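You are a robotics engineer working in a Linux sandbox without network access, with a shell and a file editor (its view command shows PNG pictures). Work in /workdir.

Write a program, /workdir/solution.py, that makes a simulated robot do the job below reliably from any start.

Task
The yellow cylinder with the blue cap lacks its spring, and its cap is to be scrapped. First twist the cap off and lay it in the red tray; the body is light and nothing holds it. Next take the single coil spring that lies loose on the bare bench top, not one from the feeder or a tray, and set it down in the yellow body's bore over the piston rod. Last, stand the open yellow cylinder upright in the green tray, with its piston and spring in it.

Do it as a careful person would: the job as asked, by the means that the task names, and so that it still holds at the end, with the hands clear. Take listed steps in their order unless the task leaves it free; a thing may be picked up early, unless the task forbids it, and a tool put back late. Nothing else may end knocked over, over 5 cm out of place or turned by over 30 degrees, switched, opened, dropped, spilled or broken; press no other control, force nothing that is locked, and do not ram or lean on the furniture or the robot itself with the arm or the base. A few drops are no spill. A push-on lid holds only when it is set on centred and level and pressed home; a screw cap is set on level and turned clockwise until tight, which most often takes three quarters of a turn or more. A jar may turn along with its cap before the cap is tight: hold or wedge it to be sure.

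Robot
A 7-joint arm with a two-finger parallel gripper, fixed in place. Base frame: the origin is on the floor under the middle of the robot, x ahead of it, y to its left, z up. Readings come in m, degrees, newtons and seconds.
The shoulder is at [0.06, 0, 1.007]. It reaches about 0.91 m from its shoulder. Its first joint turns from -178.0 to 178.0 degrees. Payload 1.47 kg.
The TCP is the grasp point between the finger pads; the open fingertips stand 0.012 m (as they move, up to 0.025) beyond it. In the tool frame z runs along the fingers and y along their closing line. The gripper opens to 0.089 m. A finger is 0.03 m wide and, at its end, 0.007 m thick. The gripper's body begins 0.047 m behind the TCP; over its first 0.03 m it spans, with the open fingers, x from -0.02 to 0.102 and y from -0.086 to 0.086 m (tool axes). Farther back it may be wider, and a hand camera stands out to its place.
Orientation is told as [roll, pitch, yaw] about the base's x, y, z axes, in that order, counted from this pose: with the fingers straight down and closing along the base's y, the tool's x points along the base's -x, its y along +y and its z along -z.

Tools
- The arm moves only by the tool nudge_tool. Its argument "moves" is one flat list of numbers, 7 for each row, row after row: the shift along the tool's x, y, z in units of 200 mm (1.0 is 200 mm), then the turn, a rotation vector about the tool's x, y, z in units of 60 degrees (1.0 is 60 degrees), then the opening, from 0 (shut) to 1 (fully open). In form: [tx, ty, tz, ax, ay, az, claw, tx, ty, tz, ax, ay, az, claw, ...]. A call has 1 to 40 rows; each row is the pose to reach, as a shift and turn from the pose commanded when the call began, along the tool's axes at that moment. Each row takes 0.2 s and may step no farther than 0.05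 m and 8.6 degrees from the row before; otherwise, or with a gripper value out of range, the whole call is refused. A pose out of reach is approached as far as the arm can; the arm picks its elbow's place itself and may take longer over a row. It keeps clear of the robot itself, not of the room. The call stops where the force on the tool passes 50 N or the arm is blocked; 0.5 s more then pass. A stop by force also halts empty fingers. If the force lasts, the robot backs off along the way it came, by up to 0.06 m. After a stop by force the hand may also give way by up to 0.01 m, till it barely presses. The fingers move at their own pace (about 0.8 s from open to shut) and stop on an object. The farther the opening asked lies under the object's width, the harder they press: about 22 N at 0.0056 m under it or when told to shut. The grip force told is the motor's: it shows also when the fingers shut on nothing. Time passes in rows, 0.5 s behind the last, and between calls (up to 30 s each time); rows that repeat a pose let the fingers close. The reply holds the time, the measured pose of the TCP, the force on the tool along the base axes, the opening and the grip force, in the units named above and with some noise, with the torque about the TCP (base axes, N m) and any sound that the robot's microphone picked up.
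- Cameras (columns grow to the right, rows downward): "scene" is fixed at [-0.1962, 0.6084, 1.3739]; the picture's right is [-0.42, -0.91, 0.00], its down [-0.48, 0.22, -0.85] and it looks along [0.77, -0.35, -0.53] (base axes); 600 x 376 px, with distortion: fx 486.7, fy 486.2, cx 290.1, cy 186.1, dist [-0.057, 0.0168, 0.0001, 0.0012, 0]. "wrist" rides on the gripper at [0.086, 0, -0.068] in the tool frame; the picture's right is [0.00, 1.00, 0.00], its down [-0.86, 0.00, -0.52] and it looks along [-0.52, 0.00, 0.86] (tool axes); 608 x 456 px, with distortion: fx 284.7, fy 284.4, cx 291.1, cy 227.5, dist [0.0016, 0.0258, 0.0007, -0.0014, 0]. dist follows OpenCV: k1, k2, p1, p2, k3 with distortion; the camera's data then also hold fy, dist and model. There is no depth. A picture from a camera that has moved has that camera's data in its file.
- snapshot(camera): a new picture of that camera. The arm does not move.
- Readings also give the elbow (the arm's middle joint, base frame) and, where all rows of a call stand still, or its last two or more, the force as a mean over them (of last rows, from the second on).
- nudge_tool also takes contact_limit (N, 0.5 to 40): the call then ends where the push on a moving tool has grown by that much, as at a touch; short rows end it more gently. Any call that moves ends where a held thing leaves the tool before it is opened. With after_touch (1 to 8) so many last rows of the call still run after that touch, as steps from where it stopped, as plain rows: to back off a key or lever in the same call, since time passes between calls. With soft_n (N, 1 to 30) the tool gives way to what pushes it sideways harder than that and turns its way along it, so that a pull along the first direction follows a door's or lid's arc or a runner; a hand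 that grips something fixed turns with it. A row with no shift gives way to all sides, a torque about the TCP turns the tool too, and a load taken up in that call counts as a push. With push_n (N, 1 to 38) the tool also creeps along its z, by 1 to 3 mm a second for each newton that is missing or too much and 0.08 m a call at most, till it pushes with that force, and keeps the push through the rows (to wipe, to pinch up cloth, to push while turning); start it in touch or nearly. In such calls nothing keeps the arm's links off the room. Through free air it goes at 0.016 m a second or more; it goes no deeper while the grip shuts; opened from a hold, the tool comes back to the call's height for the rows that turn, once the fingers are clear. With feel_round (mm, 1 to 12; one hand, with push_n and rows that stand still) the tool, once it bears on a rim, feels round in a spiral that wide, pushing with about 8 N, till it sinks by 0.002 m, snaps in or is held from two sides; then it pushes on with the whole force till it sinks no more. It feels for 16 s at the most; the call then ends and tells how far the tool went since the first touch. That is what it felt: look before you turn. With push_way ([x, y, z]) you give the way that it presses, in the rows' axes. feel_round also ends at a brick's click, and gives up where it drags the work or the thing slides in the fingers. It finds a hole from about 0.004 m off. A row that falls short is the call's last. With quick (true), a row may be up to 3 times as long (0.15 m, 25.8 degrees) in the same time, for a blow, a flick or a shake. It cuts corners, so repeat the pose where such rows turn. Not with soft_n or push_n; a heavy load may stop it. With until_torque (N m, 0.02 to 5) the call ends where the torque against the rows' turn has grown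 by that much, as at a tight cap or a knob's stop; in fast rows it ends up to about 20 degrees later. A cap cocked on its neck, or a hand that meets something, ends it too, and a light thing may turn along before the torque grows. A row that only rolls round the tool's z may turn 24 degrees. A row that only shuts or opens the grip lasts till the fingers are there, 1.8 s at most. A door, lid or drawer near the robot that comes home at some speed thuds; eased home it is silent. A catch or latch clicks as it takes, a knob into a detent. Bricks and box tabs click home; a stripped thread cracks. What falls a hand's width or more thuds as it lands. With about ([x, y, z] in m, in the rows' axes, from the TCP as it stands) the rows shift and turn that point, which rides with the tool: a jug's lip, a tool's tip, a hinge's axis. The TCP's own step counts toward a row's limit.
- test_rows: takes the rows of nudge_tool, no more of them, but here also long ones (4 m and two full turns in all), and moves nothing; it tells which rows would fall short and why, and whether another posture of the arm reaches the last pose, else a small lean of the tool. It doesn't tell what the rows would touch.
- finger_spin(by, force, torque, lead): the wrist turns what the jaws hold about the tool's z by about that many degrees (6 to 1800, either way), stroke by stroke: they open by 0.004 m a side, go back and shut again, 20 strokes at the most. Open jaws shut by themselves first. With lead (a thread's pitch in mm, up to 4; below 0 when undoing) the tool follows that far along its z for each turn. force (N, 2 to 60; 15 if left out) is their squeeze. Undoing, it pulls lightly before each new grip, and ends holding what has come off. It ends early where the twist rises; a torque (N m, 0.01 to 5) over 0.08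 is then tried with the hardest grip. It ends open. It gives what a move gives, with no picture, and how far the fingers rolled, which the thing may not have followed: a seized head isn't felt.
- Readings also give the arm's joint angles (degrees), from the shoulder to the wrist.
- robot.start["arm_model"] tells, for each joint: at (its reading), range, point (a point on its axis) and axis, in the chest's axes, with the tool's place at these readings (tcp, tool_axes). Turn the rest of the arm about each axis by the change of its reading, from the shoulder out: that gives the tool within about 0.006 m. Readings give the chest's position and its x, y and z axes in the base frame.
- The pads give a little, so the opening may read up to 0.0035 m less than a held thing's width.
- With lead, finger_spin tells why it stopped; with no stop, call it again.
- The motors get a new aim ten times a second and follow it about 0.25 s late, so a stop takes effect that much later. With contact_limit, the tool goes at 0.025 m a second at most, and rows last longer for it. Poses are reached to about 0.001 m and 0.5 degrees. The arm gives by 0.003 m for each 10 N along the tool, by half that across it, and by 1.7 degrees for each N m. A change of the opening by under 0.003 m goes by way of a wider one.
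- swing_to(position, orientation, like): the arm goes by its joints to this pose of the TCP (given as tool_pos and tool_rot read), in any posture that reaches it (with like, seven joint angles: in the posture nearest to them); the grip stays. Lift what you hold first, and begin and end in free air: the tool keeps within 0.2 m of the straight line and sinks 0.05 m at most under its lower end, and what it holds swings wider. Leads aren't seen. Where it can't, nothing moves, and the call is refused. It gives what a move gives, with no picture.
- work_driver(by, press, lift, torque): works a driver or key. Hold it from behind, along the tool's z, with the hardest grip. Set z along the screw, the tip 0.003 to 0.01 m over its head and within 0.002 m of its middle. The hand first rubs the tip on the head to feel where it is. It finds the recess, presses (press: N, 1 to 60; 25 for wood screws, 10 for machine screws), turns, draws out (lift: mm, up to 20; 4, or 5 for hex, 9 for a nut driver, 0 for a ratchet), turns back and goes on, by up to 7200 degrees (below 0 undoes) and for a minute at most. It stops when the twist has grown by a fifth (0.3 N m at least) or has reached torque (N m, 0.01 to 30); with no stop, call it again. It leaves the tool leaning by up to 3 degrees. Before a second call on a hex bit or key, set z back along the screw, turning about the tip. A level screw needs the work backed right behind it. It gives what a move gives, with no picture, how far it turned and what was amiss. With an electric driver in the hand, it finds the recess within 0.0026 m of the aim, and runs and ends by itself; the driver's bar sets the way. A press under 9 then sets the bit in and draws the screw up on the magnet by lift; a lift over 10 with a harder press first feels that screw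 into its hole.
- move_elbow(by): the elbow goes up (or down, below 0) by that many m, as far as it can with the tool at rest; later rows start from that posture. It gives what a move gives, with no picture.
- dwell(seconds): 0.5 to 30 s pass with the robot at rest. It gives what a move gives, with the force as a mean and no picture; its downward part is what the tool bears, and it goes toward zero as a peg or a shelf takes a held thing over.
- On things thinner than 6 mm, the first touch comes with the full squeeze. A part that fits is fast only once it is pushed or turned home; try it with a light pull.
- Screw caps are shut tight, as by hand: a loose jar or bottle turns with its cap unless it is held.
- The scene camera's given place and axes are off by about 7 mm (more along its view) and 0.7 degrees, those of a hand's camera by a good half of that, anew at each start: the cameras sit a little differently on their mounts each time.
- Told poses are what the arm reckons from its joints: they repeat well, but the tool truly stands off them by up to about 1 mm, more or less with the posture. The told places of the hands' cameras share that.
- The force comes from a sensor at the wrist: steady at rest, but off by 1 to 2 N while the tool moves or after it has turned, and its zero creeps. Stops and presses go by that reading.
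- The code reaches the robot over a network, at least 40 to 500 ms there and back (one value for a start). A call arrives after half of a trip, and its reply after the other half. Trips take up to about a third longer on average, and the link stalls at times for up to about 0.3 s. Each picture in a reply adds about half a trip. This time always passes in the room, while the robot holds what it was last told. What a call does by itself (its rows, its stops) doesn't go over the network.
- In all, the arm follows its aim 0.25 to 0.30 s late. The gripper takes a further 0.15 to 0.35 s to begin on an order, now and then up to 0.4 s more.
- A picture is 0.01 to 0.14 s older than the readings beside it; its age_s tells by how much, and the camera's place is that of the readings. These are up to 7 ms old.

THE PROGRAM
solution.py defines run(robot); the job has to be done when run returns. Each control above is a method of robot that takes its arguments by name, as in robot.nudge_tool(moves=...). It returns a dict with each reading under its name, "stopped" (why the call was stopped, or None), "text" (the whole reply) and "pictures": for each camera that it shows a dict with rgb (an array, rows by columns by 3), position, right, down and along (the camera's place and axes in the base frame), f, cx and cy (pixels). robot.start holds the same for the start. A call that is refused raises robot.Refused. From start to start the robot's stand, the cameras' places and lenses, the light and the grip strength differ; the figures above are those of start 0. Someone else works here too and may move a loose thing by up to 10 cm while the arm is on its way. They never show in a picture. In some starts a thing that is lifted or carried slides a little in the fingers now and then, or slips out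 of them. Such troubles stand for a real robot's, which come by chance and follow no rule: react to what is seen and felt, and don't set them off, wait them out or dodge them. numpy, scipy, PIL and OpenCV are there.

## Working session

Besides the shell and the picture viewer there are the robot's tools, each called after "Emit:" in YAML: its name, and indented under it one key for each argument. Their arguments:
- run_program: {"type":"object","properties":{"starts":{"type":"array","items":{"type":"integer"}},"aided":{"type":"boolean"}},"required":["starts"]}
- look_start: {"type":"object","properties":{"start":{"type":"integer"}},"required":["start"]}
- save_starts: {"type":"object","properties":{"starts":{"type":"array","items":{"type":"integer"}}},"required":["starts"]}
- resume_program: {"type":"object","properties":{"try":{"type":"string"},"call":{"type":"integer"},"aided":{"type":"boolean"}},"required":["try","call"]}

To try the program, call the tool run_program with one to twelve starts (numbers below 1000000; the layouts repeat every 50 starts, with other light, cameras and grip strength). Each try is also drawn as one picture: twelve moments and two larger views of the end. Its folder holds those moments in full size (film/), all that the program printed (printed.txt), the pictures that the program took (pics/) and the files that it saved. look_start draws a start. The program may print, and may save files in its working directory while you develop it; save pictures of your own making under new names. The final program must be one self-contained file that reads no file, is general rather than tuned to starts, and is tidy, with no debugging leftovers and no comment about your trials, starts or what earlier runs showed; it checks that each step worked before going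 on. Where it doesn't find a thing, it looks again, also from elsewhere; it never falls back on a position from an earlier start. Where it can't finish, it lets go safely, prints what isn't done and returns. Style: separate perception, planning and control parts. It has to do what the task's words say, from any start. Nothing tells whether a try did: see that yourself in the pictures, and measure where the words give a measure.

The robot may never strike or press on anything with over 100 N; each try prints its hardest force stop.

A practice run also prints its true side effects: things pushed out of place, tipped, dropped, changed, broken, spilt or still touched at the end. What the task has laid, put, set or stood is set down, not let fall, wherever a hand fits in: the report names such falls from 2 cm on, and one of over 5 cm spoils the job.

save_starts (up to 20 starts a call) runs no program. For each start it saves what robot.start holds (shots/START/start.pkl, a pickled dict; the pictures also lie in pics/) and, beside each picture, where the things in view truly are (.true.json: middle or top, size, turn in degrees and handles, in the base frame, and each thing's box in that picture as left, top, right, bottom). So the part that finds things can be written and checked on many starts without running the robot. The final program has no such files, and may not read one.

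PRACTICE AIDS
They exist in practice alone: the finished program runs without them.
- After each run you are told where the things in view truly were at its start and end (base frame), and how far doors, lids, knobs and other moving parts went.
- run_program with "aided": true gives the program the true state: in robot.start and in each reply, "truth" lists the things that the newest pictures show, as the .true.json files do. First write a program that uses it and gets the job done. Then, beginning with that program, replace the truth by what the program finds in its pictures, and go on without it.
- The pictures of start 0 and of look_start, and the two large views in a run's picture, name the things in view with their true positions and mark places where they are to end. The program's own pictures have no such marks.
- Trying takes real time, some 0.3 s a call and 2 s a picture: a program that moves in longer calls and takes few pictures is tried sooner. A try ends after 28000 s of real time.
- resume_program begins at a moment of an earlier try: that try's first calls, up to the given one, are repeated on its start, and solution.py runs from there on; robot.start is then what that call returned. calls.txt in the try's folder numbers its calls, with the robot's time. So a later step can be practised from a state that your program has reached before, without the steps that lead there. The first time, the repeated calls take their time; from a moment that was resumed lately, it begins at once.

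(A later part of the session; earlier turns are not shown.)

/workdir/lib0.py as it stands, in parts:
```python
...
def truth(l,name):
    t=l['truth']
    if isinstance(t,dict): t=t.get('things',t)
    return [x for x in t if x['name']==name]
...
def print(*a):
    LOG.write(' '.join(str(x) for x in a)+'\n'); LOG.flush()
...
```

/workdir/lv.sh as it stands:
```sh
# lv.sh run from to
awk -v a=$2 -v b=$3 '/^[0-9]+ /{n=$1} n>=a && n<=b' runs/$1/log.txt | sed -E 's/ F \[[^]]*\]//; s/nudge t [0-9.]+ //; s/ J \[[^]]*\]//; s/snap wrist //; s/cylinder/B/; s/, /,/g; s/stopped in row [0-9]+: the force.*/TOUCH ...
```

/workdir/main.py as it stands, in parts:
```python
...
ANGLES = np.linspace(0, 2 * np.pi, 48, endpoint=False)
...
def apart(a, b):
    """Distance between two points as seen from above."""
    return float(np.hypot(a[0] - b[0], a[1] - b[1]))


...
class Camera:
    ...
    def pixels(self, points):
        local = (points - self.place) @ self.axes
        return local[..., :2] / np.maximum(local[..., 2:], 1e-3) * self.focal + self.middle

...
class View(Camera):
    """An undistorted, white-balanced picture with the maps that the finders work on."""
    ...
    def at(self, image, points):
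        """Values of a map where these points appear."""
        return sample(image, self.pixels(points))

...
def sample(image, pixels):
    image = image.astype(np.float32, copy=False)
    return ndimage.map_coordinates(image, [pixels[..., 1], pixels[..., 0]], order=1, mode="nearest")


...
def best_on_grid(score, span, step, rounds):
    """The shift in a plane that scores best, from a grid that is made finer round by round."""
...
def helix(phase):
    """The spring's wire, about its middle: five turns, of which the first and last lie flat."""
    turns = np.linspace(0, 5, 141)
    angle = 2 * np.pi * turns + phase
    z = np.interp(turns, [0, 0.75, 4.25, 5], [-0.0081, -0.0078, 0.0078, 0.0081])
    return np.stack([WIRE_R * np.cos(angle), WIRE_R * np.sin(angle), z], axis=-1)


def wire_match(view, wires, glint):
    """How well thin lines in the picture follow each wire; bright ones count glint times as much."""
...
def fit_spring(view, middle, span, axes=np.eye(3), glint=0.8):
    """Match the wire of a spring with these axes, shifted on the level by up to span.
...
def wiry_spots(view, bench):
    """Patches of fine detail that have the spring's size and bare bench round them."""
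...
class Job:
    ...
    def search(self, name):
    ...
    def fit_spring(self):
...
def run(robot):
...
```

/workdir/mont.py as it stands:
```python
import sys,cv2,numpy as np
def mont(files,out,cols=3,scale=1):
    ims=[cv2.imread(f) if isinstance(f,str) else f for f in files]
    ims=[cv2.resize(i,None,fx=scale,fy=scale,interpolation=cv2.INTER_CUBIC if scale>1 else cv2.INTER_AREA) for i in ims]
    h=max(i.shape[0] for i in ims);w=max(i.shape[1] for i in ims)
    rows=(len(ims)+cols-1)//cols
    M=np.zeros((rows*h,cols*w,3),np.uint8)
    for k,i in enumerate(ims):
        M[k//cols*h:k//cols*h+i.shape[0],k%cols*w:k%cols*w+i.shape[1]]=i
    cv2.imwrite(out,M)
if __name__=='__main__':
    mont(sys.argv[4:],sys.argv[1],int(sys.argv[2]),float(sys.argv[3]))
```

View /workdir/v/a.png

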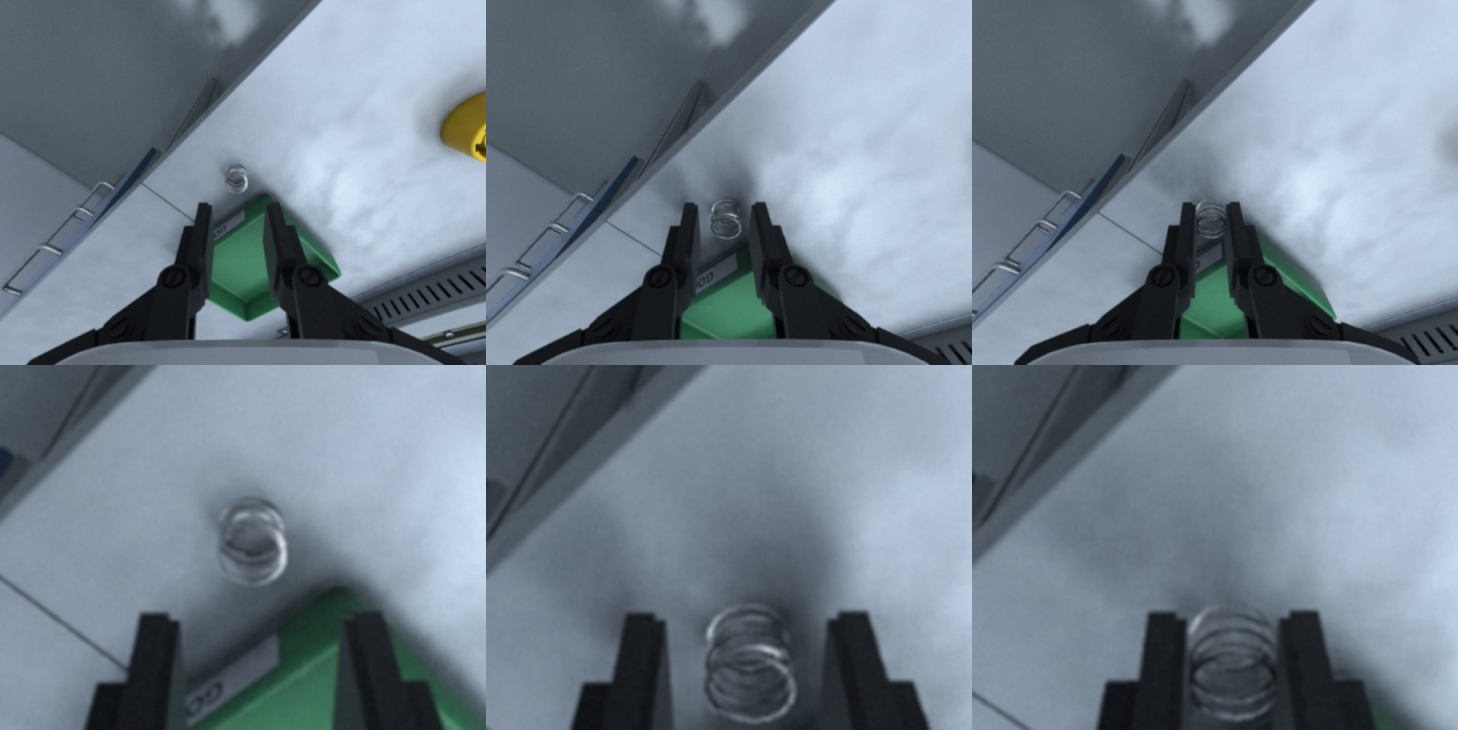

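```bash
cd /workdir && cat runs/020_start27/pics/108_wrist.json | head -c 900; echo; grep -m3 fit_mount runs/020_start27/log.txt; cat > ds.py <<'EOF'
"""dataset of logged snapshots: for s in shots('020_start27'): s.view(), s.pos, s.R, s.truth, s.lines"""
import re,glob,json,numpy as np,cv2
from scipy.spatial.transform import Rotation
import main as M
class S:
    def pic(s):
        j=json.load(open(s.file[:-4]+'.json')); j['rgb']=cv2.imread(s.file)[...,::-1].copy(); return j
    def view(s): return M.View(s.pic(),s.mount if 'wrist' in s.file else np.zeros(6))
def nums(t): return np.array([float(x) for x in re.findall(r'-?\d+\.?\d*(?:e-?\d+)?',t)])
def shots(run):
    d='/workdir/runs/'+run
    files=[f for f in sorted(glob.glob(d+'/pics/*.png')) if '/000_' not in f]
    out=[];mount=np.zeros(6);pos=R=w=None;bench=0.79
    for l in open(d+'/log.txt'):
        m=re.match(r'(\d+) (\w+)',l)
        if m and m[2]=='snap':
            s=S();s.run=run;s.n=int(m[1]);s.file=files[len(out)] if len(out)<len(files) else None;s.mount=mount;s.pos=pos;s.R=R;s.w=w;s.lines=[];s.bench=bench
            s.truth={k:nums(v) for k,v in re.findall(r'(\w+)\[([^\]]*)\]',l)};s.tilt={k:v for k,v in re.findall(r'(\w+)\[[^\]]*\]t(\S+)',l)}
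            out.append(s)
        elif m:
            b=re.findall(r'\[([^\]]*)\]',l);pos=nums(b[0]);R=Rotation.from_euler('xyz',nums(b[1]),degrees=True).as_matrix()@M.FINGERS_DOWN;w=float(re.search(r' w (\S+)',l)[1])
        else:
            if 'fit_mount' in l:
                b=re.findall(r'\[([^\]]*)\]',l);mount=nums(b[0]);bench=nums(b[1])[2]-0.029
            if out: out[-1].lines.append(l.strip())
    return out
def runs(pat='0[12][0-9]'): return [d.split('/')[-1] for d in sorted(glob.glob('/workdir/runs/'+pat+'_*')) if int(d.split('/')[-1][:3])>=18]
EOF
cat > t12.py <<'EOF'
from ds import *
from multiprocessing import Pool
def work(run):
    rows=[]
    for s in shots(run):
        if any('spring_foot' in l for l in s.lines):
            v=s.view(); over=0.0372
            mid=s.pos+s.R@[0,0,over-M.SPRING_H/2]
            r=[]
            for g in (0,0.4,0.8,1.0):
                t=M.fit_spring(v,mid,0.007,glint=g); o=1000*s.R.T@(t.place-s.pos); r.append(f'{o[0]:5.1f} {o[1]:4.1f} m{t.detail:.2f}')
            tr=1000*s.R.T@(s.truth['spring']-s.pos)
            rows.append(f'{run[1:3]}_{run[9:]} {s.n:3d} z{s.pos[2]-0.79:.3f} true {tr[0]:4.1f} | '+' | '.join(r))
    return rows
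if __name__=='__main__':
    for r in Pool(4).map(work,runs()): print('\n'.join(r))
EOF
nproc; time python3 t12.py
```

```text
{"position": [0.4812, 0.3139, 0.9047], "right": [-0.031, 0.9995, -0.0054], "down": [0.8543, 0.0293, 0.5191], "along": [0.5189, 0.0114, -0.8548], "f": 284.7, "cx": 291.1, "cy": 227.5, "fy": 284.4, "dist": [0.0016, 0.0258, 0.0007, -0.0014, 0], "model": "radial", "age_s": 0.106}
   > fit_mount  ([-0.     -0.      0.     -0.0001  0.     -0.    ],[0.5236 0.4832 0.8099],0.12910093863067287)
   > fit_mount  ([-0.0029 -0.0004 -0.0002 -0.0009 -0.0012 -0.0003],[0.5246 0.4802 0.8096],0.3164538850858838)
   > fit_mount  ([-0.0025 -0.0006 -0.0004 -0.0021 -0.0022  0.0046],[0.524  0.4805 0.8114],0.41454633628428433)
2
18_10  82 z0.045 true -0.2 |  -1.2 -0.3 m0.58 |  -1.2 -0.3 m0.60 |  -1.2 -0.3 m0.62 |  -1.2 -0.3 m0.63
18_10  85 z0.077 true -0.6 |  -0.7 -0.3 m0.76 |  -0.7 -0.3 m0.78 |  -0.7 -0.3 m0.80 |  -0.7 -0.3 m0.80
18_45  79 z0.044 true -0.2 |  -0.9  0.4 m0.72 |  -0.9  0.4 m0.73 |  -1.2  0.4 m0.59 |  -1.6  0.5 m0.54
18_45  82 z0.076 true -0.3 |  -0.2  0.4 m0.63 |  -0.2  0.4 m0.64 |  -0.2  0.4 m0.65 |  -0.2  0.4 m0.65
19_11  76 z0.045 true  0.6 |   0.2  0.3 m0.62 |   0.2  0.3 m0.66 |   0.2  0.3 m0.69 |   0.2  0.3 m0.71
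19_11  79 z0.078 true  0.6 |  -0.3  0.6 m0.66 |  -0.3  0.6 m0.69 |  -0.3  0.6 m0.72 |  -0.3  0.6 m0.74
19_12  74 z0.045 true  0.1 |   0.1 -0.3 m0.66 |  -0.5 -0.3 m0.57 |  -0.5 -0.3 m0.61 |  -0.5 -0.3 m0.63
19_12  77 z0.078 true  0.4 |   0.6 -0.2 m0.65 |   0.6 -0.2 m0.67 |   0.2 -0.3 m0.59 |   0.2 -0.3 m0.61
19_13  76 z0.045 true  1.1 |  -0.4  0.2 m0.63 |  -0.4  0.2 m0.66 |  -0.4  0.2 m0.68 |  -0.4  0.2 m0.69
19_13  79 z0.078 true  1.7 |   0.0  0.3 m0.64 |   0.0  0.3 m0.65 |   0.0  0.4 m0.65 |   0.0  0.4 m0.65
19_14  78 z0.045 true  1.1 |   1.3 -0.5 m0.70 |   1.2 -0.5 m0.66 |   1.2 -0.5 m0.69 |   1.2 -0.5 m0.71
19_14  81 z0.076 true  0.9 |   0.8 -0.4 m0.61 |   0.8 -0.4 m0.64 |   0.8 -0.4 m0.66 |   0.8 -0.4 m0.68
19_15  86 z0.045 true -0.4 |   0.6  0.1 m0.63 |   0.6  0.1 m0.66 |   0.6  0.1 m0.69 |   0.6  0.1 m0.70
19_15  89 z0.077 true -0.2 |   0.5 -0.1 m0.60 |   0.5 -0.1 m0.62 |   0.5 -0.1 m0.63 |   0.5 -0.1 m0.64
19_16  77 z0.045 true -1.1 |  -0.0  0.0 m0.69 |  -0.0  0.0 m0.71 |  -0.0  0.0 m0.72 |  -0.0  0.0 m0.73
19_16  80 z0.078 true -1.4 |  -0.2  0.1 m0.60 |  -0.2  0.1 m0.61 |  -0.2  0.1 m0.62 |  -0.2  0.1 m0.63
19_16  96 z0.078 true -1.8 |  -0.3 -0.2 m0.61 |  -0.3 -0.0 m0.61 |  -0.3 -0.0 m0.63 |  -0.3 -0.0 m0.63
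19_17  75 z0.045 true  0.1 |   0.0  0.1 m0.72 |  -0.4  0.2 m0.59 |  -0.4  0.1 m0.61 |  -0.4  0.1 m0.62
19_17  78 z0.077 true  0.5 |  -0.0  0.0 m0.65 |  -0.0  0.0 m0.67 |  -0.0  0.0 m0.68 |  -0.0  0.0 m0.68
19_18  74 z0.045 true -0.4 |  -1.0  0.2 m0.52 |  -1.0  0.2 m0.55 |  -1.5  0.3 m0.50 |  -1.5  0.5 m0.54
19_18  77 z0.077 true -1.4 |  -1.2  0.2 m0.56 |  -1.4  0.3 m0.53 |  -1.4  0.3 m0.56 |  -1.4  0.4 m0.57
19_19  76 z0.045 true -0.2 |  -1.0  0.4 m0.56 |  -1.0  0.4 m0.58 |  -1.0  0.4 m0.61 |  -1.0  0.4 m0.62
19_19  79 z0.077 true  0.4 |  -1.2  0.1 m0.68 |  -1.2  0.1 m0.69 |  -1.2  0.1 m0.71 |  -1.2  0.1 m0.71
19_20  77 z0.044 true -0.2 |  -1.5 -0.1 m0.66 |  -1.5 -0.1 m0.69 |  -1.5 -0.1 m0.71 |  -1.1 -0.3 m0.68
19_20  80 z0.076 true  0.4 |  -0.8 -1.0 m0.75 |  -0.8 -1.0 m0.78 |  -0.8 -1.0 m0.81 |  -0.8 -1.0 m0.83
19_28  81 z0.044 true -2.2 |  -1.3  0.6 m0.63 |  -1.3  0.6 m0.66 |  -1.3  0.6 m0.69 |  -1.3  0.6 m0.70
19_28  84 z0.075 true -1.6 |  -1.1  0.6 m0.70 |  -1.1  0.6 m0.71 |  -1.1  0.6 m0.73 |  -1.1  0.6 m0.73
19_37  80 z0.045 true  0.1 |  -0.5  0.7 m0.61 |  -0.5  0.7 m0.62 |  -0.5  0.7 m0.63 |  -0.5  0.7 m0.64
19_37  83 z0.078 true  0.8 |   0.4  0.3 m0.63 |   0.4  0.3 m0.65 |   0.4  0.3 m0.67 |   0.4  0.3 m0.67
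20_21  90 z0.044 true -1.3 |  -2.1 -0.0 m0.68 |  -2.1 -0.0 m0.71 |  -2.1 -0.0 m0.74 |  -2.1 -0.0 m0.76
20_21  93 z0.076 true -1.1 |  -1.4  0.1 m0.71 |  -1.7  0.3 m0.60 |  -1.7  0.3 m0.63 |  -1.7  0.3 m0.64
20_21 106 z0.077 true -1.0 |  -1.6 -0.0 m0.63 |  -1.6 -0.0 m0.65 |  -1.6 -0.0 m0.66 |  -1.6 -0.0 m0.67
20_22  75 z0.045 true -0.6 |   0.2 -0.5 m0.67 |   0.2 -0.5 m0.70 |   0.2 -0.5 m0.74 |   0.2 -0.5 m0.75
20_22  78 z0.077 true  0.1 |  -0.1 -0.9 m0.67 |  -0.1 -0.9 m0.68 |   0.0 -0.7 m0.82 |  -0.3 -0.9 m0.63
20_23  76 z0.045 true -0.4 |  -0.0  0.9 m0.56 |  -0.0  0.9 m0.59 |  -0.0  0.9 m0.61 |  -0.0  0.9 m0.63
20_23  79 z0.077 true  0.1 |   0.6  0.9 m0.63 |   0.6  0.9 m0.65 |   0.6  0.9 m0.67 |   0.6  0.9 m0.68
20_24  77 z0.045 true -0.5 |  -0.3  0.2 m0.70 |  -0.3  0.2 m0.73 |  -0.3  0.2 m0.76 |  -0.3  0.2 m0.78
20_24  80 z0.076 true -0.7 |  -0.9  0.2 m0.72 |  -1.2  0.2 m0.63 |  -1.2  0.2 m0.66 |  -1.2  0.2 m0.67
20_25  76 z0.045 true  1.0 |  -1.1  0.4 m0.66 |  -1.1  0.4 m0.68 |  -1.1  0.4 m0.70 |  -1.1  0.4 m0.71
20_25  79 z0.077 true  0.9 |  -0.7  0.3 m0.64 |  -0.7  0.3 m0.64 |  -0.7  0.3 m0.65 |  -0.7  0.3 m0.65
20_26  74 z0.046 true -1.0 |  -0.2 -0.3 m0.55 |  -0.2 -0.3 m0.58 |  -0.5 -0.3 m0.57 |  -0.5 -0.3 m0.59
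20_26  77 z0.078 true -0.5 |   0.6 -0.4 m0.60 |   0.6 -0.4 m0.62 |   0.5 -0.4 m0.61 |   0.5 -0.4 m0.62
20_27  91 z0.046 true -0.3 |  -1.0 -1.1 m0.16 |  -1.0 -1.1 m0.31 |  -1.0 -1.1 m0.46 |  -1.0 -1.1 m0.54
20_27 114 z0.045 true  0.1 |  -2.8 -0.2 m0.29 |  -2.8 -0.2 m0.38 |  -1.0 -0.3 m0.49 |  -1.0 -0.3 m0.57
20_27 137 z0.045 true -2.4 |  -5.4 -0.3 m0.20 |  -5.4 -0.3 m0.29 |  -3.3 -0.4 m0.41 |  -3.3 -0.4 m0.49
20_27 159 z0.046 true  1.3 |   1.1 -0.7 m0.17 |   1.1 -0.7 m0.33 |   1.1 -0.7 m0.49 |   1.1 -0.7 m0.57
20_27 179 z0.045 true -0.3 |  -0.4 -0.5 m0.11 |  -0.4 -0.5 m0.27 |  -0.4 -0.5 m0.43 |  -0.4 -0.5 m0.51
20_27 202 z0.045 true  2.2 |  -1.1  0.1 m0.34 |   0.5 -0.3 m0.36 |   0.5 -0.3 m0.49 |   0.5 -0.3 m0.56
20_27 205 z0.076 true  2.3 |   0.3  0.0 m0.54 |   0.3  0.0 m0.56 |   0.3  0.2 m0.59 |   0.3  0.2 m0.60
20_29  75 z0.045 true -0.2 |  -0.9  1.2 m0.56 |  -0.9  1.2 m0.58 |  -0.9  1.3 m0.60 |  -0.9  1.3 m0.61
20_29  78 z0.078 true  0.5 |   0.1  1.2 m0.82 |   0.1  1.2 m0.84 |   0.1  1.2 m0.86 |   0.1  1.2 m0.86
20_30  79 z0.044 true -0.0 |  -0.8 -0.0 m0.53 |  -0.8 -0.0 m0.56 |  -0.8 -0.0 m0.59 |  -0.8 -0.0 m0.60
20_30  82 z0.076 true  0.8 |   0.3 -0.5 m0.79 |  -0.2 -0.4 m0.59 |  -0.2 -0.4 m0.61 |  -0.2 -0.4 m0.62
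20_31  76 z0.044 true  0.4 |  -2.1  0.1 m0.59 |  -2.1  0.1 m0.64 |  -2.1  0.1 m0.69 |  -2.4 -0.1 m0.62
20_31  79 z0.077 true  0.1 |  -1.6 -0.2 m0.68 |  -1.6 -0.2 m0.72 |  -1.6 -0.2 m0.76 |  -1.6 -0.2 m0.77
20_31  95 z0.076 true -0.2 |  -1.7  0.3 m0.60 |  -1.7  0.4 m0.61 |  -1.7  0.4 m0.64 |  -1.7  0.4 m0.66
20_31 111 z0.076 true -0.0 |  -0.7 -0.1 m0.70 |  -1.1  0.0 m0.63 |  -1.1  0.0 m0.67 |  -1.1  0.0 m0.68
20_32  81 z0.045 true  0.4 |  -0.7  0.2 m0.62 |  -0.7  0.2 m0.65 |  -0.7  0.2 m0.67 |  -0.7  0.2 m0.68
20_32  84 z0.076 true  0.7 |   0.0 -0.3 m0.88 |   0.0 -0.3 m0.89 |  -0.3 -0.2 m0.69 |  -0.3 -0.2 m0.70
20_33  80 z0.045 true  0.0 |  -0.7 -0.5 m0.59 |  -0.7 -0.5 m0.61 |  -0.7 -0.5 m0.64 |  -0.7 -0.5 m0.65
20_33  83 z0.077 true -0.6 |  -0.4 -0.9 m0.75 |  -0.4 -0.9 m0.77 |  -0.4 -0.9 m0.78 |  -0.4 -0.9 m0.79
real	0m35.262s
user	0m57.664s
sys	0m0.778s
```

```bash
cd /workdir && ./lv.sh 020_start21 93 118 | grep -v "fit_spring  T"; echo; ./lv.sh 020_start31 79 124 | grep -v "fit_spring  T"
```

```text
93  B[0.522,0.483,0.802]t0 cap[0.418,0.589,0.799]t0 spring[0.562,0.484,0.838]t0
   > spring_foot  [-0.0008  0.0001  0.0363]
   > spot body Thing([0.5213 0.4824 0.7896],0.3359)
94 [0.5249,0.4821,0.861] [0.1,10.2,1.6] w 0.0173 g 24.7   
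95 [0.5259,0.4821,0.8565] [0.1,10.1,1.1] w 0.0173 g 24.3   
96 [0.5246,0.4826,0.8562] [0.1,10.1,1.1] w 0.0173 g 24.5   
97 [0.5248,0.4826,0.8565] [0.1,10.1,1.1] w 0.0173 g 24.0   
98  B[0.522,0.483,0.802]t0 cap[0.418,0.589,0.799]t0 spring[0.521,0.483,0.83]t10
99 [0.5253,0.4825,0.8523] [0.1,10.1,1.1] w 0.0173 g 24.4 {'contact_limit': 2.0} TOUCH
100 [0.528,0.4817,0.8524] [0.1,10.1,1.1] w 0.0173 g 24.9   
101 [0.5292,0.4825,0.8491] [0.1,10.1,1.1] w 0.0173 g 24.5 {'contact_limit': 3.0}  
102 [0.5233,0.4821,0.8485] [0.1,0.1,1.1] w 0.0173 g 24.7   
103 [0.5234,0.4821,0.8478] [0.1,0.1,1.1] w 0.0173 g 24.3 {'contact_limit': 2.0} TOUCH
   > ease_spring_in  False
104 [0.5229,0.4818,0.8658] [0.1,0.1,1.1] w 0.0173 g 24.3   
105 [0.5619,0.4836,0.8666] [0.1,-0.3,1.1] w 0.0173 g 24.7   
106  B[0.522,0.483,0.802]t0 cap[0.418,0.589,0.799]t0 spring[0.563,0.484,0.839]t0
   > spring_foot  [-0.0008  0.0001  0.0363]
   > spot body Thing([0.5215 0.4826 0.7896],0.3359)
107 [0.5241,0.4818,0.8616] [0.1,9.9,1.0] w 0.0173 g 24.3   
108 [0.5229,0.483,0.8565] [-0.4,10.1,1.4] w 0.0173 g 24.8   
109 [0.5229,0.4828,0.8562] [-0.4,10.1,1.4] w 0.0173 g 25.0   
110 [0.5238,0.4824,0.8563] [-0.4,10.1,1.4] w 0.0173 g 24.9   
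111  B[0.522,0.483,0.802]t0 cap[0.418,0.589,0.799]t0 spring[0.52,0.483,0.829]t10
112 [0.5241,0.4828,0.8528] [-0.4,10.1,1.4] w 0.0173 g 24.1 {'contact_limit': 2.0} TOUCH
113 [0.5264,0.4827,0.8523] [-0.4,10.1,1.4] w 0.0173 g 24.2   
114 [0.5285,0.4819,0.8489] [-0.3,10.1,1.4] w 0.0173 g 24.4 {'contact_limit': 3.0}  
115 [0.5229,0.4826,0.8496] [-0.3,0.0,1.5] w 0.0173 g 24.6   
116 [0.5221,0.4824,0.8394] [-0.3,0.1,1.4] w 0.0173 g 24.5 {'contact_limit': 2.0}  
   > ease_spring_in  True
117 [0.5221,0.4824,0.8394] [-0.3,0.1,1.4] w 0.0286 g 0.0   
118 [0.5223,0.4824,0.8598] [-0.3,0.1,1.4] w 0.0286 g 0.1   
   > fit_spring  None

79  B[0.453,0.482,0.802]t0 cap[0.346,0.587,0.799]t0 spring[0.494,0.486,0.839]t0
   > spring_foot  [-0.001  -0.0001  0.0364]
   > spot body Thing([0.4536 0.4824 0.7903],0.3479)
80 [0.457,0.4821,0.8628] [0.0,10.4,5.7] w 0.0173 g 24.2   
81 [0.4574,0.4831,0.8571] [0.2,9.9,5.7] w 0.0173 g 23.9   
82 [0.4574,0.483,0.8571] [0.2,9.9,5.7] w 0.0173 g 24.6   
83 [0.4561,0.4824,0.8581] [0.2,9.9,5.7] w 0.0173 g 24.8   
84 [0.4576,0.4832,0.8568] [0.2,9.9,5.7] w 0.0173 g 25.0   
85 [0.4575,0.4831,0.857] [0.2,9.9,5.7] w 0.0173 g 25.0   
86 [0.4564,0.4825,0.8578] [0.2,9.9,5.7] w 0.0173 g 24.7   
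87  B[0.453,0.482,0.802]t0 cap[0.346,0.587,0.799]t0 spring[0.452,0.482,0.83]t10
88 [0.4567,0.4827,0.8529] [0.2,9.9,5.7] w 0.0173 g 24.3 {'contact_limit': 2.0} TOUCH
89 [0.4586,0.4835,0.8534] [0.2,9.9,5.7] w 0.0173 g 23.9   
90 [0.4609,0.4833,0.8494] [0.2,9.9,5.7] w 0.0173 g 24.6 {'contact_limit': 3.0}  
91 [0.4539,0.4829,0.8497] [0.1,-0.2,5.6] w 0.0173 g 25.1   
92 [0.454,0.4831,0.8487] [0.1,-0.1,5.6] w 0.0173 g 24.4 {'contact_limit': 2.0} TOUCH
   > ease_spring_in  False
93 [0.4547,0.4822,0.8667] [0.1,-0.1,5.6] w 0.0173 g 24.4   
94 [0.4928,0.4868,0.8664] [0.1,-0.1,5.7] w 0.0173 g 24.2   
95  B[0.453,0.481,0.802]t0 cap[0.346,0.587,0.799]t0 spring[0.493,0.487,0.838]t0
   > spring_foot  [-0.0009  0.0004  0.0364]
   > spot body Thing([0.4536 0.4822 0.7903],0.3490)
96 [0.4554,0.4823,0.8628] [0.0,10.2,5.7] w 0.0173 g 24.7   
97 [0.4563,0.4815,0.8568] [-0.1,10.2,5.7] w 0.0173 g 24.5   
98 [0.4555,0.4824,0.857] [-0.1,10.1,5.7] w 0.0173 g 24.3   
99 [0.4555,0.4823,0.8569] [-0.1,10.1,5.7] w 0.0173 g 24.5   
100 [0.4563,0.4817,0.858] [0.0,10.1,5.7] w 0.0173 g 24.8   
101 [0.4546,0.482,0.8569] [-0.1,10.1,5.7] w 0.0173 g 24.3   
102 [0.4558,0.4824,0.857] [-0.1,10.1,5.7] w 0.0173 g 24.4   
103  B[0.453,0.481,0.802]t0 cap[0.346,0.587,0.799]t0 spring[0.451,0.481,0.829]t10
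104 [0.4562,0.4825,0.8532] [-0.1,10.1,5.7] w 0.0173 g 24.0 {'contact_limit': 2.0} TOUCH
105 [0.4587,0.4825,0.8536] [-0.1,10.2,5.7] w 0.0173 g 24.4   
106 [0.4593,0.4824,0.8533] [-0.1,10.2,5.7] w 0.0173 g 24.2 {'contact_limit': 3.0} TOUCH
107 [0.4523,0.4811,0.8527] [-0.3,0.0,5.9] w 0.0173 g 24.8   
108 [0.4523,0.4816,0.8485] [-0.2,0.1,5.9] w 0.0173 g 24.9 {'contact_limit': 2.0} TOUCH
   > ease_spring_in  False
109 [0.4526,0.4822,0.8674] [-0.1,0.1,5.9] w 0.0173 g 24.7   
110 [0.4928,0.4855,0.8658] [-0.1,-0.3,5.8] w 0.0173 g 24.2   
111  B[0.453,0.481,0.802]t0 cap[0.346,0.587,0.799]t0 spring[0.493,0.485,0.838]t1
   > spring_foot  [-0.0003 -0.0002  0.0364]
   > spot body Thing([0.4531 0.4819 0.7903],0.3560)
112 [0.4585,0.4824,0.8635] [0.2,9.9,5.8] w 0.0173 g 24.8   
113 [0.4589,0.4827,0.8563] [0.0,10.3,5.8] w 0.0173 g 24.6   
114 [0.4571,0.4832,0.8566] [0.0,10.4,5.8] w 0.0173 g 25.0   
115 [0.4578,0.4822,0.857] [0.0,10.3,5.8] w 0.0173 g 24.5   
116 [0.4586,0.4826,0.857] [0.0,10.3,5.8] w 0.0173 g 24.7   
117 [0.4587,0.4828,0.8581] [0.0,10.3,5.8] w 0.0173 g 24.7   
118 [0.4576,0.4825,0.8567] [0.0,10.3,5.8] w 0.0173 g 25.1   
119  B[0.453,0.481,0.802]t0 cap[0.346,0.587,0.799]t0 spring[0.453,0.481,0.829]t10
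120 [0.4572,0.4821,0.8479] [0.0,10.3,5.8] w 0.0173 g 24.6 {'contact_limit': 2.0} TOUCH
121 [0.4605,0.4828,0.8475] [0.0,10.3,5.8] w 0.0173 g 24.6   
122 [0.4627,0.4829,0.8434] [0.0,10.3,5.8] w 0.0173 g 24.8 {'contact_limit': 3.0}  
123 [0.4565,0.4818,0.8447] [0.2,0.2,5.8] w 0.0173 g 24.4   
124 [0.4564,0.4824,0.8405] [-0.2,0.1,5.8] w 0.0173 g 24.1 {'contact_limit': 2.0} TOUCH
   > ease_spring_in  True
```

```bash
cd /workdir && cat > t13.py <<'EOF'
from ds import *
import sys
for run in runs(sys.argv[1] if len(sys.argv)>1 else '0[12][0-9]'):
    L=open('runs/'+run+'/log.txt').read().split('\n')
    for i,l in enumerate(L):
        if 'ease_spring_in' in l and '>' in l:
            j=i
            while 'spring_foot' not in L[j]: j-=1
            foot=nums(L[j].split('[')[1]); body=nums(re.findall(r'\[([^\]]*)\]',L[j+1])[0])
            k=max(k for k in range(j,i) if ' snap ' in L[k])
            tr={a:nums(v) for a,v in re.findall(r'(\w+)\[([^\]]*)\]',L[k])}
            out=[]
            for q in [k-1]+list(range(k+1,i)):
                if not re.match(r'\d+ nudge',L[q]): continue
                b=re.findall(r'\[([^\]]*)\]',L[q]);pos=nums(b[0]);R=Rotation.from_euler('xyz',nums(b[1]),degrees=True).as_matrix()@M.FINGERS_DOWN
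                ah=-R[:,0]*[1,1,0];ah/=np.linalg.norm(ah);sd=np.cross([0,0,1],ah)
                f=1000*(pos+R@foot-body)
                out.append(f'{f@ah:4.1f},{f@sd:4.1f},{f[2]:4.1f}'+('T' if 'force' in L[q] and 'stopped' in L[q] else ' '))
            print(run[1:3]+'_'+run[9:],' |'.join(out),l.split()[-1][0])
EOF
python3 t13.py; grep -n "rod\|tube\|inner" exp*.py | head
```

```text
18_10 -2.1, 0.3,31.1  |-2.3, 0.0,21.8T | 0.2,-0.1,21.7  | 2.6, 0.2,18.6  | 1.9, 0.6,18.4  | 2.1, 0.9,13.2T T
18_45 -1.0,-1.0,30.7  |-1.4,-0.7,21.8T | 1.7,-0.4,22.7  | 2.5,-0.4,18.8  | 2.9,-0.4,18.6  | 3.0,-0.1,13.5T T
19_11 -1.7, 0.2,30.9  |-1.5, 0.2,26.7T | 0.7, 0.5,27.1  | 0.8, 0.2,27.0T | 0.6,-0.4,26.4  | 1.3,-0.2,16.4  T
19_12 -1.9,-0.0,31.2  |-2.3,-0.6,21.6T | 0.9, 0.3,21.8  | 2.1,-0.0,17.8  | 2.3,-0.4,18.6  | 2.1, 0.1,12.8T T
19_13 -2.1,-0.4,31.0  |-2.0, 0.5,21.5T | 0.6,-0.2,21.8  | 1.3, 0.5,17.4  | 1.9, 0.2,18.0  | 2.0, 0.4,13.3T T
19_14 -1.5,-0.4,31.1  |-1.4,-0.5,21.2T | 1.7,-0.7,21.5  | 3.1,-0.7,17.6  | 2.8,-0.8,18.4  | 2.7,-0.6,13.4T T
19_15 -2.0,-0.3,31.3  |-1.6,-0.3,21.6T | 1.4,-0.0,21.6  | 2.2,-0.3,17.9  | 2.9,-0.3,18.0  | 2.7, 0.2,12.6T T
19_16 -2.3, 0.8,31.1  |-1.9, 1.0,26.8T | 0.6, 0.6,26.4  | 2.7, 0.3,23.6  | 2.5, 0.5,23.1  | 2.3, 1.1,21.9T F
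19_16 -3.4, 0.2,31.0  |-2.9, 0.2,27.1T |-0.7,-0.1,27.5  |-0.3, 0.2,27.3T | 0.0, 0.1,27.3  |-0.2,-0.1,17.1  T
19_17 -1.4,-0.2,30.8  |-1.0,-0.0,21.1T | 0.8,-0.8,21.3  | 3.2,-0.5,18.5  | 3.4,-0.4,18.2  | 2.8,-0.4,13.3T T
19_18 -2.1, 0.1,30.4  |-1.4, 0.1,21.5T | 1.2, 0.2,21.8  | 2.2, 0.1,17.7  | 2.1, 0.0,18.1  | 2.7, 0.4,13.3T T
19_19 -1.9,-0.0,30.7  |-2.1, 0.1,21.9T | 1.1,-0.3,21.4  | 2.1,-0.3,17.6  | 2.3,-0.1,18.3  | 2.4,-0.1,13.6T T
19_20 -2.3, 0.1,31.0  |-1.5, 0.4,26.4T | 0.5, 0.3,27.0  | 2.0, 0.8,26.7T | 0.2,-0.9,25.5  | 1.2, 0.0,15.9  T
19_28 -1.6, 0.6,31.5  |-1.6, 0.4,22.2T | 1.6, 0.1,21.6  | 2.6,-0.1,18.3  | 2.6, 0.2,17.7  | 2.8, 0.3,13.3T T
19_37 -2.1,-0.0,31.7  |-1.8, 0.2,21.9T | 1.0,-0.2,22.0  | 2.6,-0.3,18.1  | 2.9,-0.1,17.8  | 3.1, 0.4,13.1T T
20_21 -2.1, 0.3,31.0  |-1.6, 0.2,26.8T | 1.1,-0.7,26.9  | 2.3, 0.1,23.6  | 2.7,-0.2,22.6  | 2.8,-0.2,21.9T F
20_21 -3.3,-0.4,30.8  |-3.0,-0.0,27.3T |-0.7,-0.2,26.8  | 1.4,-1.0,23.4  | 2.2,-0.1,23.7  | 1.3,-0.3,13.5  T
20_22 -1.6, 0.2,30.8  |-1.5, 0.2,21.8T | 1.2, 0.3,21.3  | 2.3, 0.1,18.5  | 2.8, 0.0,18.4  | 2.5, 0.5,12.8T T
20_23 -1.1,-0.3,30.5  |-1.6,-0.0,21.8T | 1.7,-0.2,21.8  | 2.8,-0.5,18.0  | 2.3,-0.3,18.0  | 2.9, 0.2,12.6T T
20_24 -2.0, 0.1,31.1  |-1.3, 0.8,27.0T | 0.7, 0.2,27.5  | 1.7, 0.9,26.6T | 1.0, 0.2,27.1  | 0.5, 0.4,16.5  T
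20_25 -1.8, 0.0,30.8  |-1.3, 0.3,21.6T | 1.2, 0.0,21.7  | 2.3, 0.0,17.9  | 2.9,-0.5,18.4  | 3.2, 0.1,13.8T T
20_26 -2.2,-0.4,30.3  |-2.1,-0.1,21.4T |-0.1,-0.4,21.5  | 2.3,-0.0,17.7  | 1.4, 0.1,18.3  | 2.5, 0.0,13.0T T
20_27 -1.8,-0.6,31.1  |-1.0, 0.1,20.8T | 1.2,-0.2,21.0  | 2.6,-0.7,17.3  | 2.6,-0.4,17.1  | 2.7, 0.3,14.2T T
20_29 -2.3,-0.5,30.8  |-1.8,-0.2,20.9T | 0.7,-0.3,20.9  | 2.1, 0.5,17.3  | 2.8,-0.5,17.5  | 2.7,-0.2,13.0T T
20_30 -1.6,-0.4,30.9  |-1.3,-0.4,21.1T | 0.7,-0.3,21.0  | 2.1,-0.4,17.3  | 3.0,-0.8,17.8  | 3.3,-0.6,13.4T T
20_31 -2.5,-0.2,31.5  |-2.2, 0.0,26.6T |-0.2, 0.6,27.1  | 2.1, 0.2,23.1  | 1.5, 0.4,23.0  | 1.5, 0.6,22.0T F
20_31 -3.3, 0.3,30.7  |-2.9, 0.4,26.9T |-0.5, 0.1,27.3  | 0.1,-0.0,27.0T |-0.5,-0.8,26.0  |-0.5,-0.2,21.8T F
20_31 -1.7,-0.1,30.5  |-2.1,-0.4,21.7T | 1.2,-0.1,21.3  | 3.4,-0.2,17.2  | 3.5,-0.5,18.0  | 3.6,-0.2,13.8T T
20_32 -2.0, 0.4,31.4  |-2.0, 0.2,21.7T | 1.4,-0.1,21.7  | 2.6,-0.0,18.0  | 2.6, 0.4,17.5  | 3.0,-0.0,13.4T T
20_33 -2.1, 0.2,30.8  |-2.1, 0.2,22.7T | 0.9,-0.3,22.5  | 2.7,-0.5,18.4  | 3.4,-0.2,19.0  | 3.1, 0.3,13.5T T
```

```bash
cd /workdir && cat > t14.py <<'EOF'
from ds import *
from multiprocessing import Pool
def work(run):
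    rows=[]
    for s in shots(run):
        if s.pos is None or 'wrist' not in s.file or s.w>0.035 and s.w<0.045 or 'spring' not in s.truth: continue
        if not any('spot spring' in l for l in s.lines): continue
        v=s.view()
        for sp in M.wiry_spots(v,s.bench):
            d=M.apart(sp.place,s.truth['spring'])
            if d>0.3: continue
            r=[]
            for g in (0.8,1.0):
                t=M.fit_spring(v,sp.place,0.005,glint=g); r+= [t.detail,1000*M.apart(t.place,s.truth['spring'])]
            rows.append((run,s.n,s.pos[2]-0.79,1000*d,*r))
    return rows
if __name__=='__main__':
    R=sum(Pool(2).map(work,runs()),[])
    A=np.array([r[2:] for r in R])
    for nm,m in (('true high',(A[:,1]<12)&(A[:,0]>0.12)),('true low',(A[:,1]<12)&(A[:,0]<0.12)),('false',A[:,1]>=12)):
        print(nm,m.sum())
        if m.sum():
            for k,t in enumerate(('match.8','err.8','match1','err1')): print('  ',t,np.round(np.percentile(A[m,2+k],[0,5,50,95,100]),2))
EOF
time python3 t14.py
```

```text
true high 60
   match.8 [0.21 0.28 0.38 0.48 0.49]
   err.8 [0.08 0.36 0.84 1.97 2.82]
   match1 [0.27 0.35 0.45 0.54 0.57]
   err1 [0.08 0.26 0.84 1.78 2.19]
true low 37
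   match.8 [0.32 0.37 0.46 0.54 0.56]
   err.8 [0.15 0.25 0.88 2.19 3.85]
   match1 [0.4  0.44 0.54 0.67 0.7 ]
   err1 [0.14 0.26 1.02 2.47 3.48]
false 202
   match.8 [-0.04  0.    0.13  0.32  0.35]
   err.8 [ 50.46 118.57 132.22 281.94 297.39]
   match1 [0.02 0.07 0.2  0.41 0.47]
   err1 [ 50.44 118.75 131.84 280.93 297.39]
real	0m48.069s
user	1m12.876s
sys	0m0.403s
```

```bash
cd /workdir && cat > t14.py <<'EOF'
from ds import *
from multiprocessing import Pool
from mont import mont
def work(run):
    rows=[]
    for s in shots(run):
        if s.pos is None or 'wrist' not in s.file or s.w>0.035 and s.w<0.045 or 'spring' not in s.truth: continue
        if not any('spot spring' in l for l in s.lines): continue
        v=s.view()
        for sp in M.wiry_spots(v,s.bench):
            d=M.apart(sp.place,s.truth['spring'])
            if d>0.3: continue
            t=M.fit_spring(v,sp.place,0.005)
            p=v.pixels(sp.place).astype(int)
            im=cv2.copyMakeBorder(np.clip(v.rgb*170,0,255).astype(np.uint8)[...,::-1],40,40,40,40,0)[p[1]:p[1]+80,p[0]:p[0]+80]
            im=cv2.resize(im,None,fx=1.6,fy=1.6,interpolation=cv2.INTER_CUBIC)
            cv2.putText(im,f'{t.detail:.2f} {run[10:] if 0 else run[9:]}/{s.n} {1000*d:.0f}',(1,10),0,0.35,(0,0,255))
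            rows.append((d,t.detail,im))
    return rows
if __name__=='__main__':
    R=sum(Pool(2).map(work,runs()),[])
    F=sorted([r for r in R if r[0]>0.012],key=lambda r:-r[1]); T=sorted([r for r in R if r[0]<0.012],key=lambda r:r[1])
    mont([r[2] for r in F[:30]+F[30::18][:10]+T[:10]],'v/a.png',10,1)
EOF
time python3 t14.py
```

```text
real	0m24.240s
user	0m38.067s
sys	0m0.287s
```

View /workdir/v/a.png

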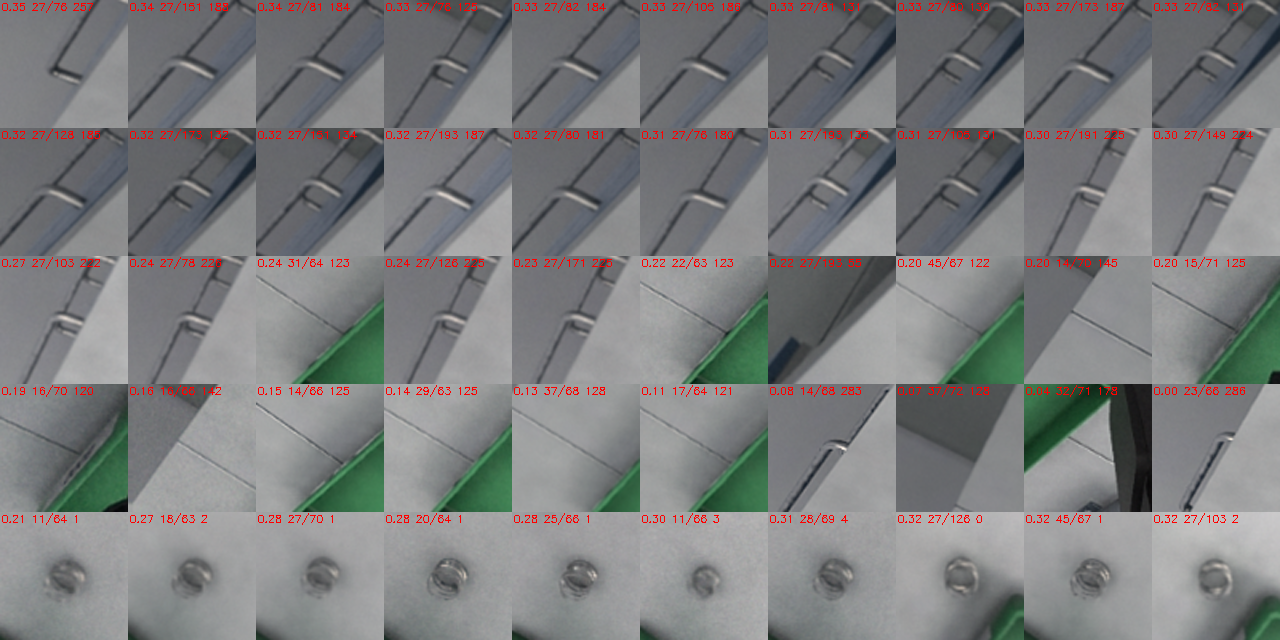

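```bash
cd /workdir && cat > t15.py <<'EOF'
from ds import *
from multiprocessing import Pool
import pickle
def detail(view,middle,glint):
    best=None
    for phase in M.ANGLES[::4]:
        wire=middle+M.helix(phase)
        sh,m=M.best_on_grid(lambda s:M.wire_match(view,wire+np.pad(s,((0,0),(0,1)))[:,None],glint),0.005,0.0006,3)
        if best is None or m>best[0]: best=(m,wire+[*sh,0],middle+[*sh,0])
    m,wire,mid=best
    px=view.pixels(wire); way=np.gradient(px,axis=0); dx,dy=(way/np.linalg.norm(way,axis=1,keepdims=True)).T
    xx,xy,yy=(M.sample(b,px) for b in view.bends)
    al=xx*dx*dx+2*xy*dx*dy+yy*dy*dy; ac=xx+yy-al
    return dict(mid=mid,ang=np.arctan2(dy,dx),al=al,ac=ac,tex_in=view.at(view.texture,mid+0.8*M.SPRING_R*M.CIRCLE),
        ring=np.array([view.at(view.texture*view.plain,mid+r*M.SPRING_R*M.CIRCLE) for r in (1.8,2.2,2.7,3.2)]),
        grey=np.array([view.at(view.grey,mid+r*M.SPRING_R*M.CIRCLE) for r in (2.2,3.2)]))
def work(run):
    rows=[]
    for s in shots(run):
        if s.pos is None or 'wrist' not in s.file or s.w>0.035 and s.w<0.045 or 'spring' not in s.truth: continue
        if not any('spot spring' in l or 'spot body' in l for l in s.lines) or s.truth['spring'][2]>0.8 : continue
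        v=s.view()
        found=False
        for sp in M.wiry_spots(v,s.bench):
            d=M.apart(sp.place,s.truth['spring'])
            if d>0.35: continue
            found|=d<0.012
            rows.append(dict(run=run,n=s.n,z=s.pos[2]-0.79,d=d,true=s.truth['spring'],**detail(v,sp.place,1.0)))
        if not found: print('missed',run,s.n,round(s.pos[2]-0.79,3),v.pixels(s.truth['spring']).round())
    return rows
if __name__=='__main__':
    pickle.dump(sum(Pool(2).map(work,runs()),[]),open('cands.pkl','wb'))
EOF
time python3 t15.py; cat > t16.py <<'EOF'
import pickle,numpy as np
R=pickle.load(open('cands.pkl','rb'))
T=np.array([r['d']<0.012 for r in R]); print(T.sum(),(~T).sum())
def sc(r): return np.sqrt(abs(r['ac']))-np.sqrt(abs(r['al']))
def con(r): return max(np.sqrt(abs(r['ac']+r['al'])).mean(),0.15)
def bins(r,k,period=np.pi):
    b=((r['ang']%period)/period*k).astype(int)%k; s=sc(r)
    return np.array([s[b==i].mean() for i in range(k)])
F={'mean':lambda r:sc(r).mean()/con(r),
 'min4':lambda r:bins(r,4).min()/con(r),'min6':lambda r:bins(r,6).min()/con(r),'min3':lambda r:bins(r,3).min()/con(r),
 'min8full':lambda r:bins(r,8,2*np.pi).min()/con(r),'min4full':lambda r:bins(r,4,2*np.pi).min()/con(r),
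 'ringmax':lambda r:r['tex_in'].mean()/r['ring'][1:].max(1).min(),
 'ringmax2':lambda r:r['tex_in'].mean()/np.percentile(r['ring'][1:],95),
 'inmin':lambda r:r['tex_in'].min()/r['tex_in'].max(),
 'grey':lambda r:np.percentile(r['grey'],20),
 }
for k,f in F.items():
    v=np.array([f(r) for r in R]); print(f'{k:9s} true',np.round(np.percentile(v[T],[0,2,10,50]),2),'false',np.round(np.percentile(v[~T],[50,90,98,100]),2))
EOF
python3 t16.py
```

```text
missed 020_start27 98 0.083 [ 33. 231.]
missed 020_start27 121 0.083 [ 37. 232.]
missed 020_start27 144 0.083 [ 38. 231.]
missed 020_start27 166 0.084 [ 41. 232.]
missed 020_start27 186 0.081 [ 39. 233.]
185 351
mean      true [0.24 0.31 0.36 0.44] false [0.19 0.27 0.39 0.43]
min4      true [-0.05  0.06  0.15  0.26] false [-0.03  0.09  0.15  0.24]
min6      true [-0.15  0.03  0.09  0.21] false [-0.1   0.03  0.07  0.23]
min3      true [0.02 0.12 0.18 0.29] false [-0.01  0.09  0.16  0.26]
min8full  true [-0.32 -0.19 -0.08  0.11] false [-0.18 -0.04  0.05  0.13]
min4full  true [-0.14 -0.02  0.05  0.22] false [-0.08  0.04  0.26  0.37]
ringmax   true [1.92 2.15 2.4  2.99] false [0.73 1.03 1.24 2.99]
ringmax2  true [1.91 2.03 2.33 2.98] false [0.89 1.14 1.45 2.9 ]
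inmin     true [0.45 0.48 0.52 0.62] false [0.39 0.51 0.7  0.92]
grey      true [0.45 0.46 0.72 0.83] false [0.65 0.8  0.9  0.92]
real	0m49.068s
user	1m16.509s
sys	0m0.487s
```

```bash
cd /workdir && cat >> t16.py <<'EOF'
a=np.array([F['mean'](r) for r in R]); 
for q in (95,85,75):
    b=np.array([r['tex_in'].mean()/np.percentile(r['ring'][1:],q) for r in R])
    print(q,'true',np.round(np.percentile(b[T],[0,2,10,50]),2),'false',np.round(np.percentile(b[~T],[50,90,98,100]),2))
b=np.array([F['ringmax2'](r) for r in R]); m4=np.array([F['min3'](r) for r in R])
for i in np.argsort(-b*~T)[:12]: r=R[i]; print(r['run'],r['n'],'z',round(r['z'],3),'d',round(r['d'],3),r['mid'].round(3),'match',a[i].round(2),'min3',m4[i].round(2),'iso',b[i].round(2),'tex',r['tex_in'].mean().round(1))
print('true tex',np.percentile([r['tex_in'].mean() for r,t in zip(R,T) if t],[0,10,50,100]).round(1))
import cv2
im=np.full((500,900,3),255,np.uint8)
for x,y,t in zip(b,a,T): cv2.circle(im,(int(x*200),int(480-y*700)),3,(0,150,0) if t else (0,0,255),-1)
for x in range(5): cv2.putText(im,str(x),(x*200,495),0,0.5,0)
for y in (0.1,0.2,0.3,0.4,0.5,0.6): cv2.putText(im,str(y),(0,int(480-y*700)),0,0.5,0)
cv2.imwrite('v/a.png',im)
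EOF
python3 t16.py | tail -16
```

```text
95 true [1.91 2.03 2.33 2.98] false [0.89 1.14 1.45 2.9 ]
85 true [1.97 2.21 2.54 3.18] false [1.4  1.84 2.59 3.43]
75 true [2.   2.26 2.61 3.31] false [1.69 2.31 3.36 4.03]
020_start27 193 z 0.083 d 0.242 [0.798 0.384 0.799] match 0.27 min3 0.19 iso 2.9 tex 4.6
020_start27 76 z 0.082 d 0.257 [0.709 0.098 0.799] match 0.43 min3 0.2 iso 1.87 tex 4.5
020_start27 191 z 0.157 d 0.314 [0.749 0.059 0.799] match 0.37 min3 0.1 iso 1.76 tex 4.4
020_start27 78 z 0.158 d 0.314 [0.75  0.058 0.799] match 0.33 min3 0.1 iso 1.65 tex 4.4
020_start27 126 z 0.158 d 0.311 [0.749 0.059 0.799] match 0.34 min3 0.07 iso 1.58 tex 4.3
020_start21 75 z 0.155 d 0.176 [0.729 0.4   0.798] match 0.16 min3 -0.08 iso 1.55 tex 2.0
020_start27 171 z 0.157 d 0.312 [0.748 0.061 0.799] match 0.31 min3 0.03 iso 1.5 tex 4.1
019_start17 66 z 0.158 d 0.175 [0.693 0.367 0.799] match 0.14 min3 -0.07 iso 1.45 tex 2.4
020_start27 78 z 0.158 d 0.226 [0.684 0.127 0.799] match 0.32 min3 0.05 iso 1.44 tex 4.6
020_start27 149 z 0.158 d 0.313 [0.747 0.06  0.799] match 0.32 min3 0.16 iso 1.42 tex 4.1
020_start27 171 z 0.157 d 0.225 [0.684 0.128 0.799] match 0.32 min3 0.08 iso 1.38 tex 4.3
020_start27 149 z 0.158 d 0.224 [0.682 0.127 0.799] match 0.35 min3 0.06 iso 1.36 tex 4.6
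true tex [2.2 2.9 3.7 6.1]
```

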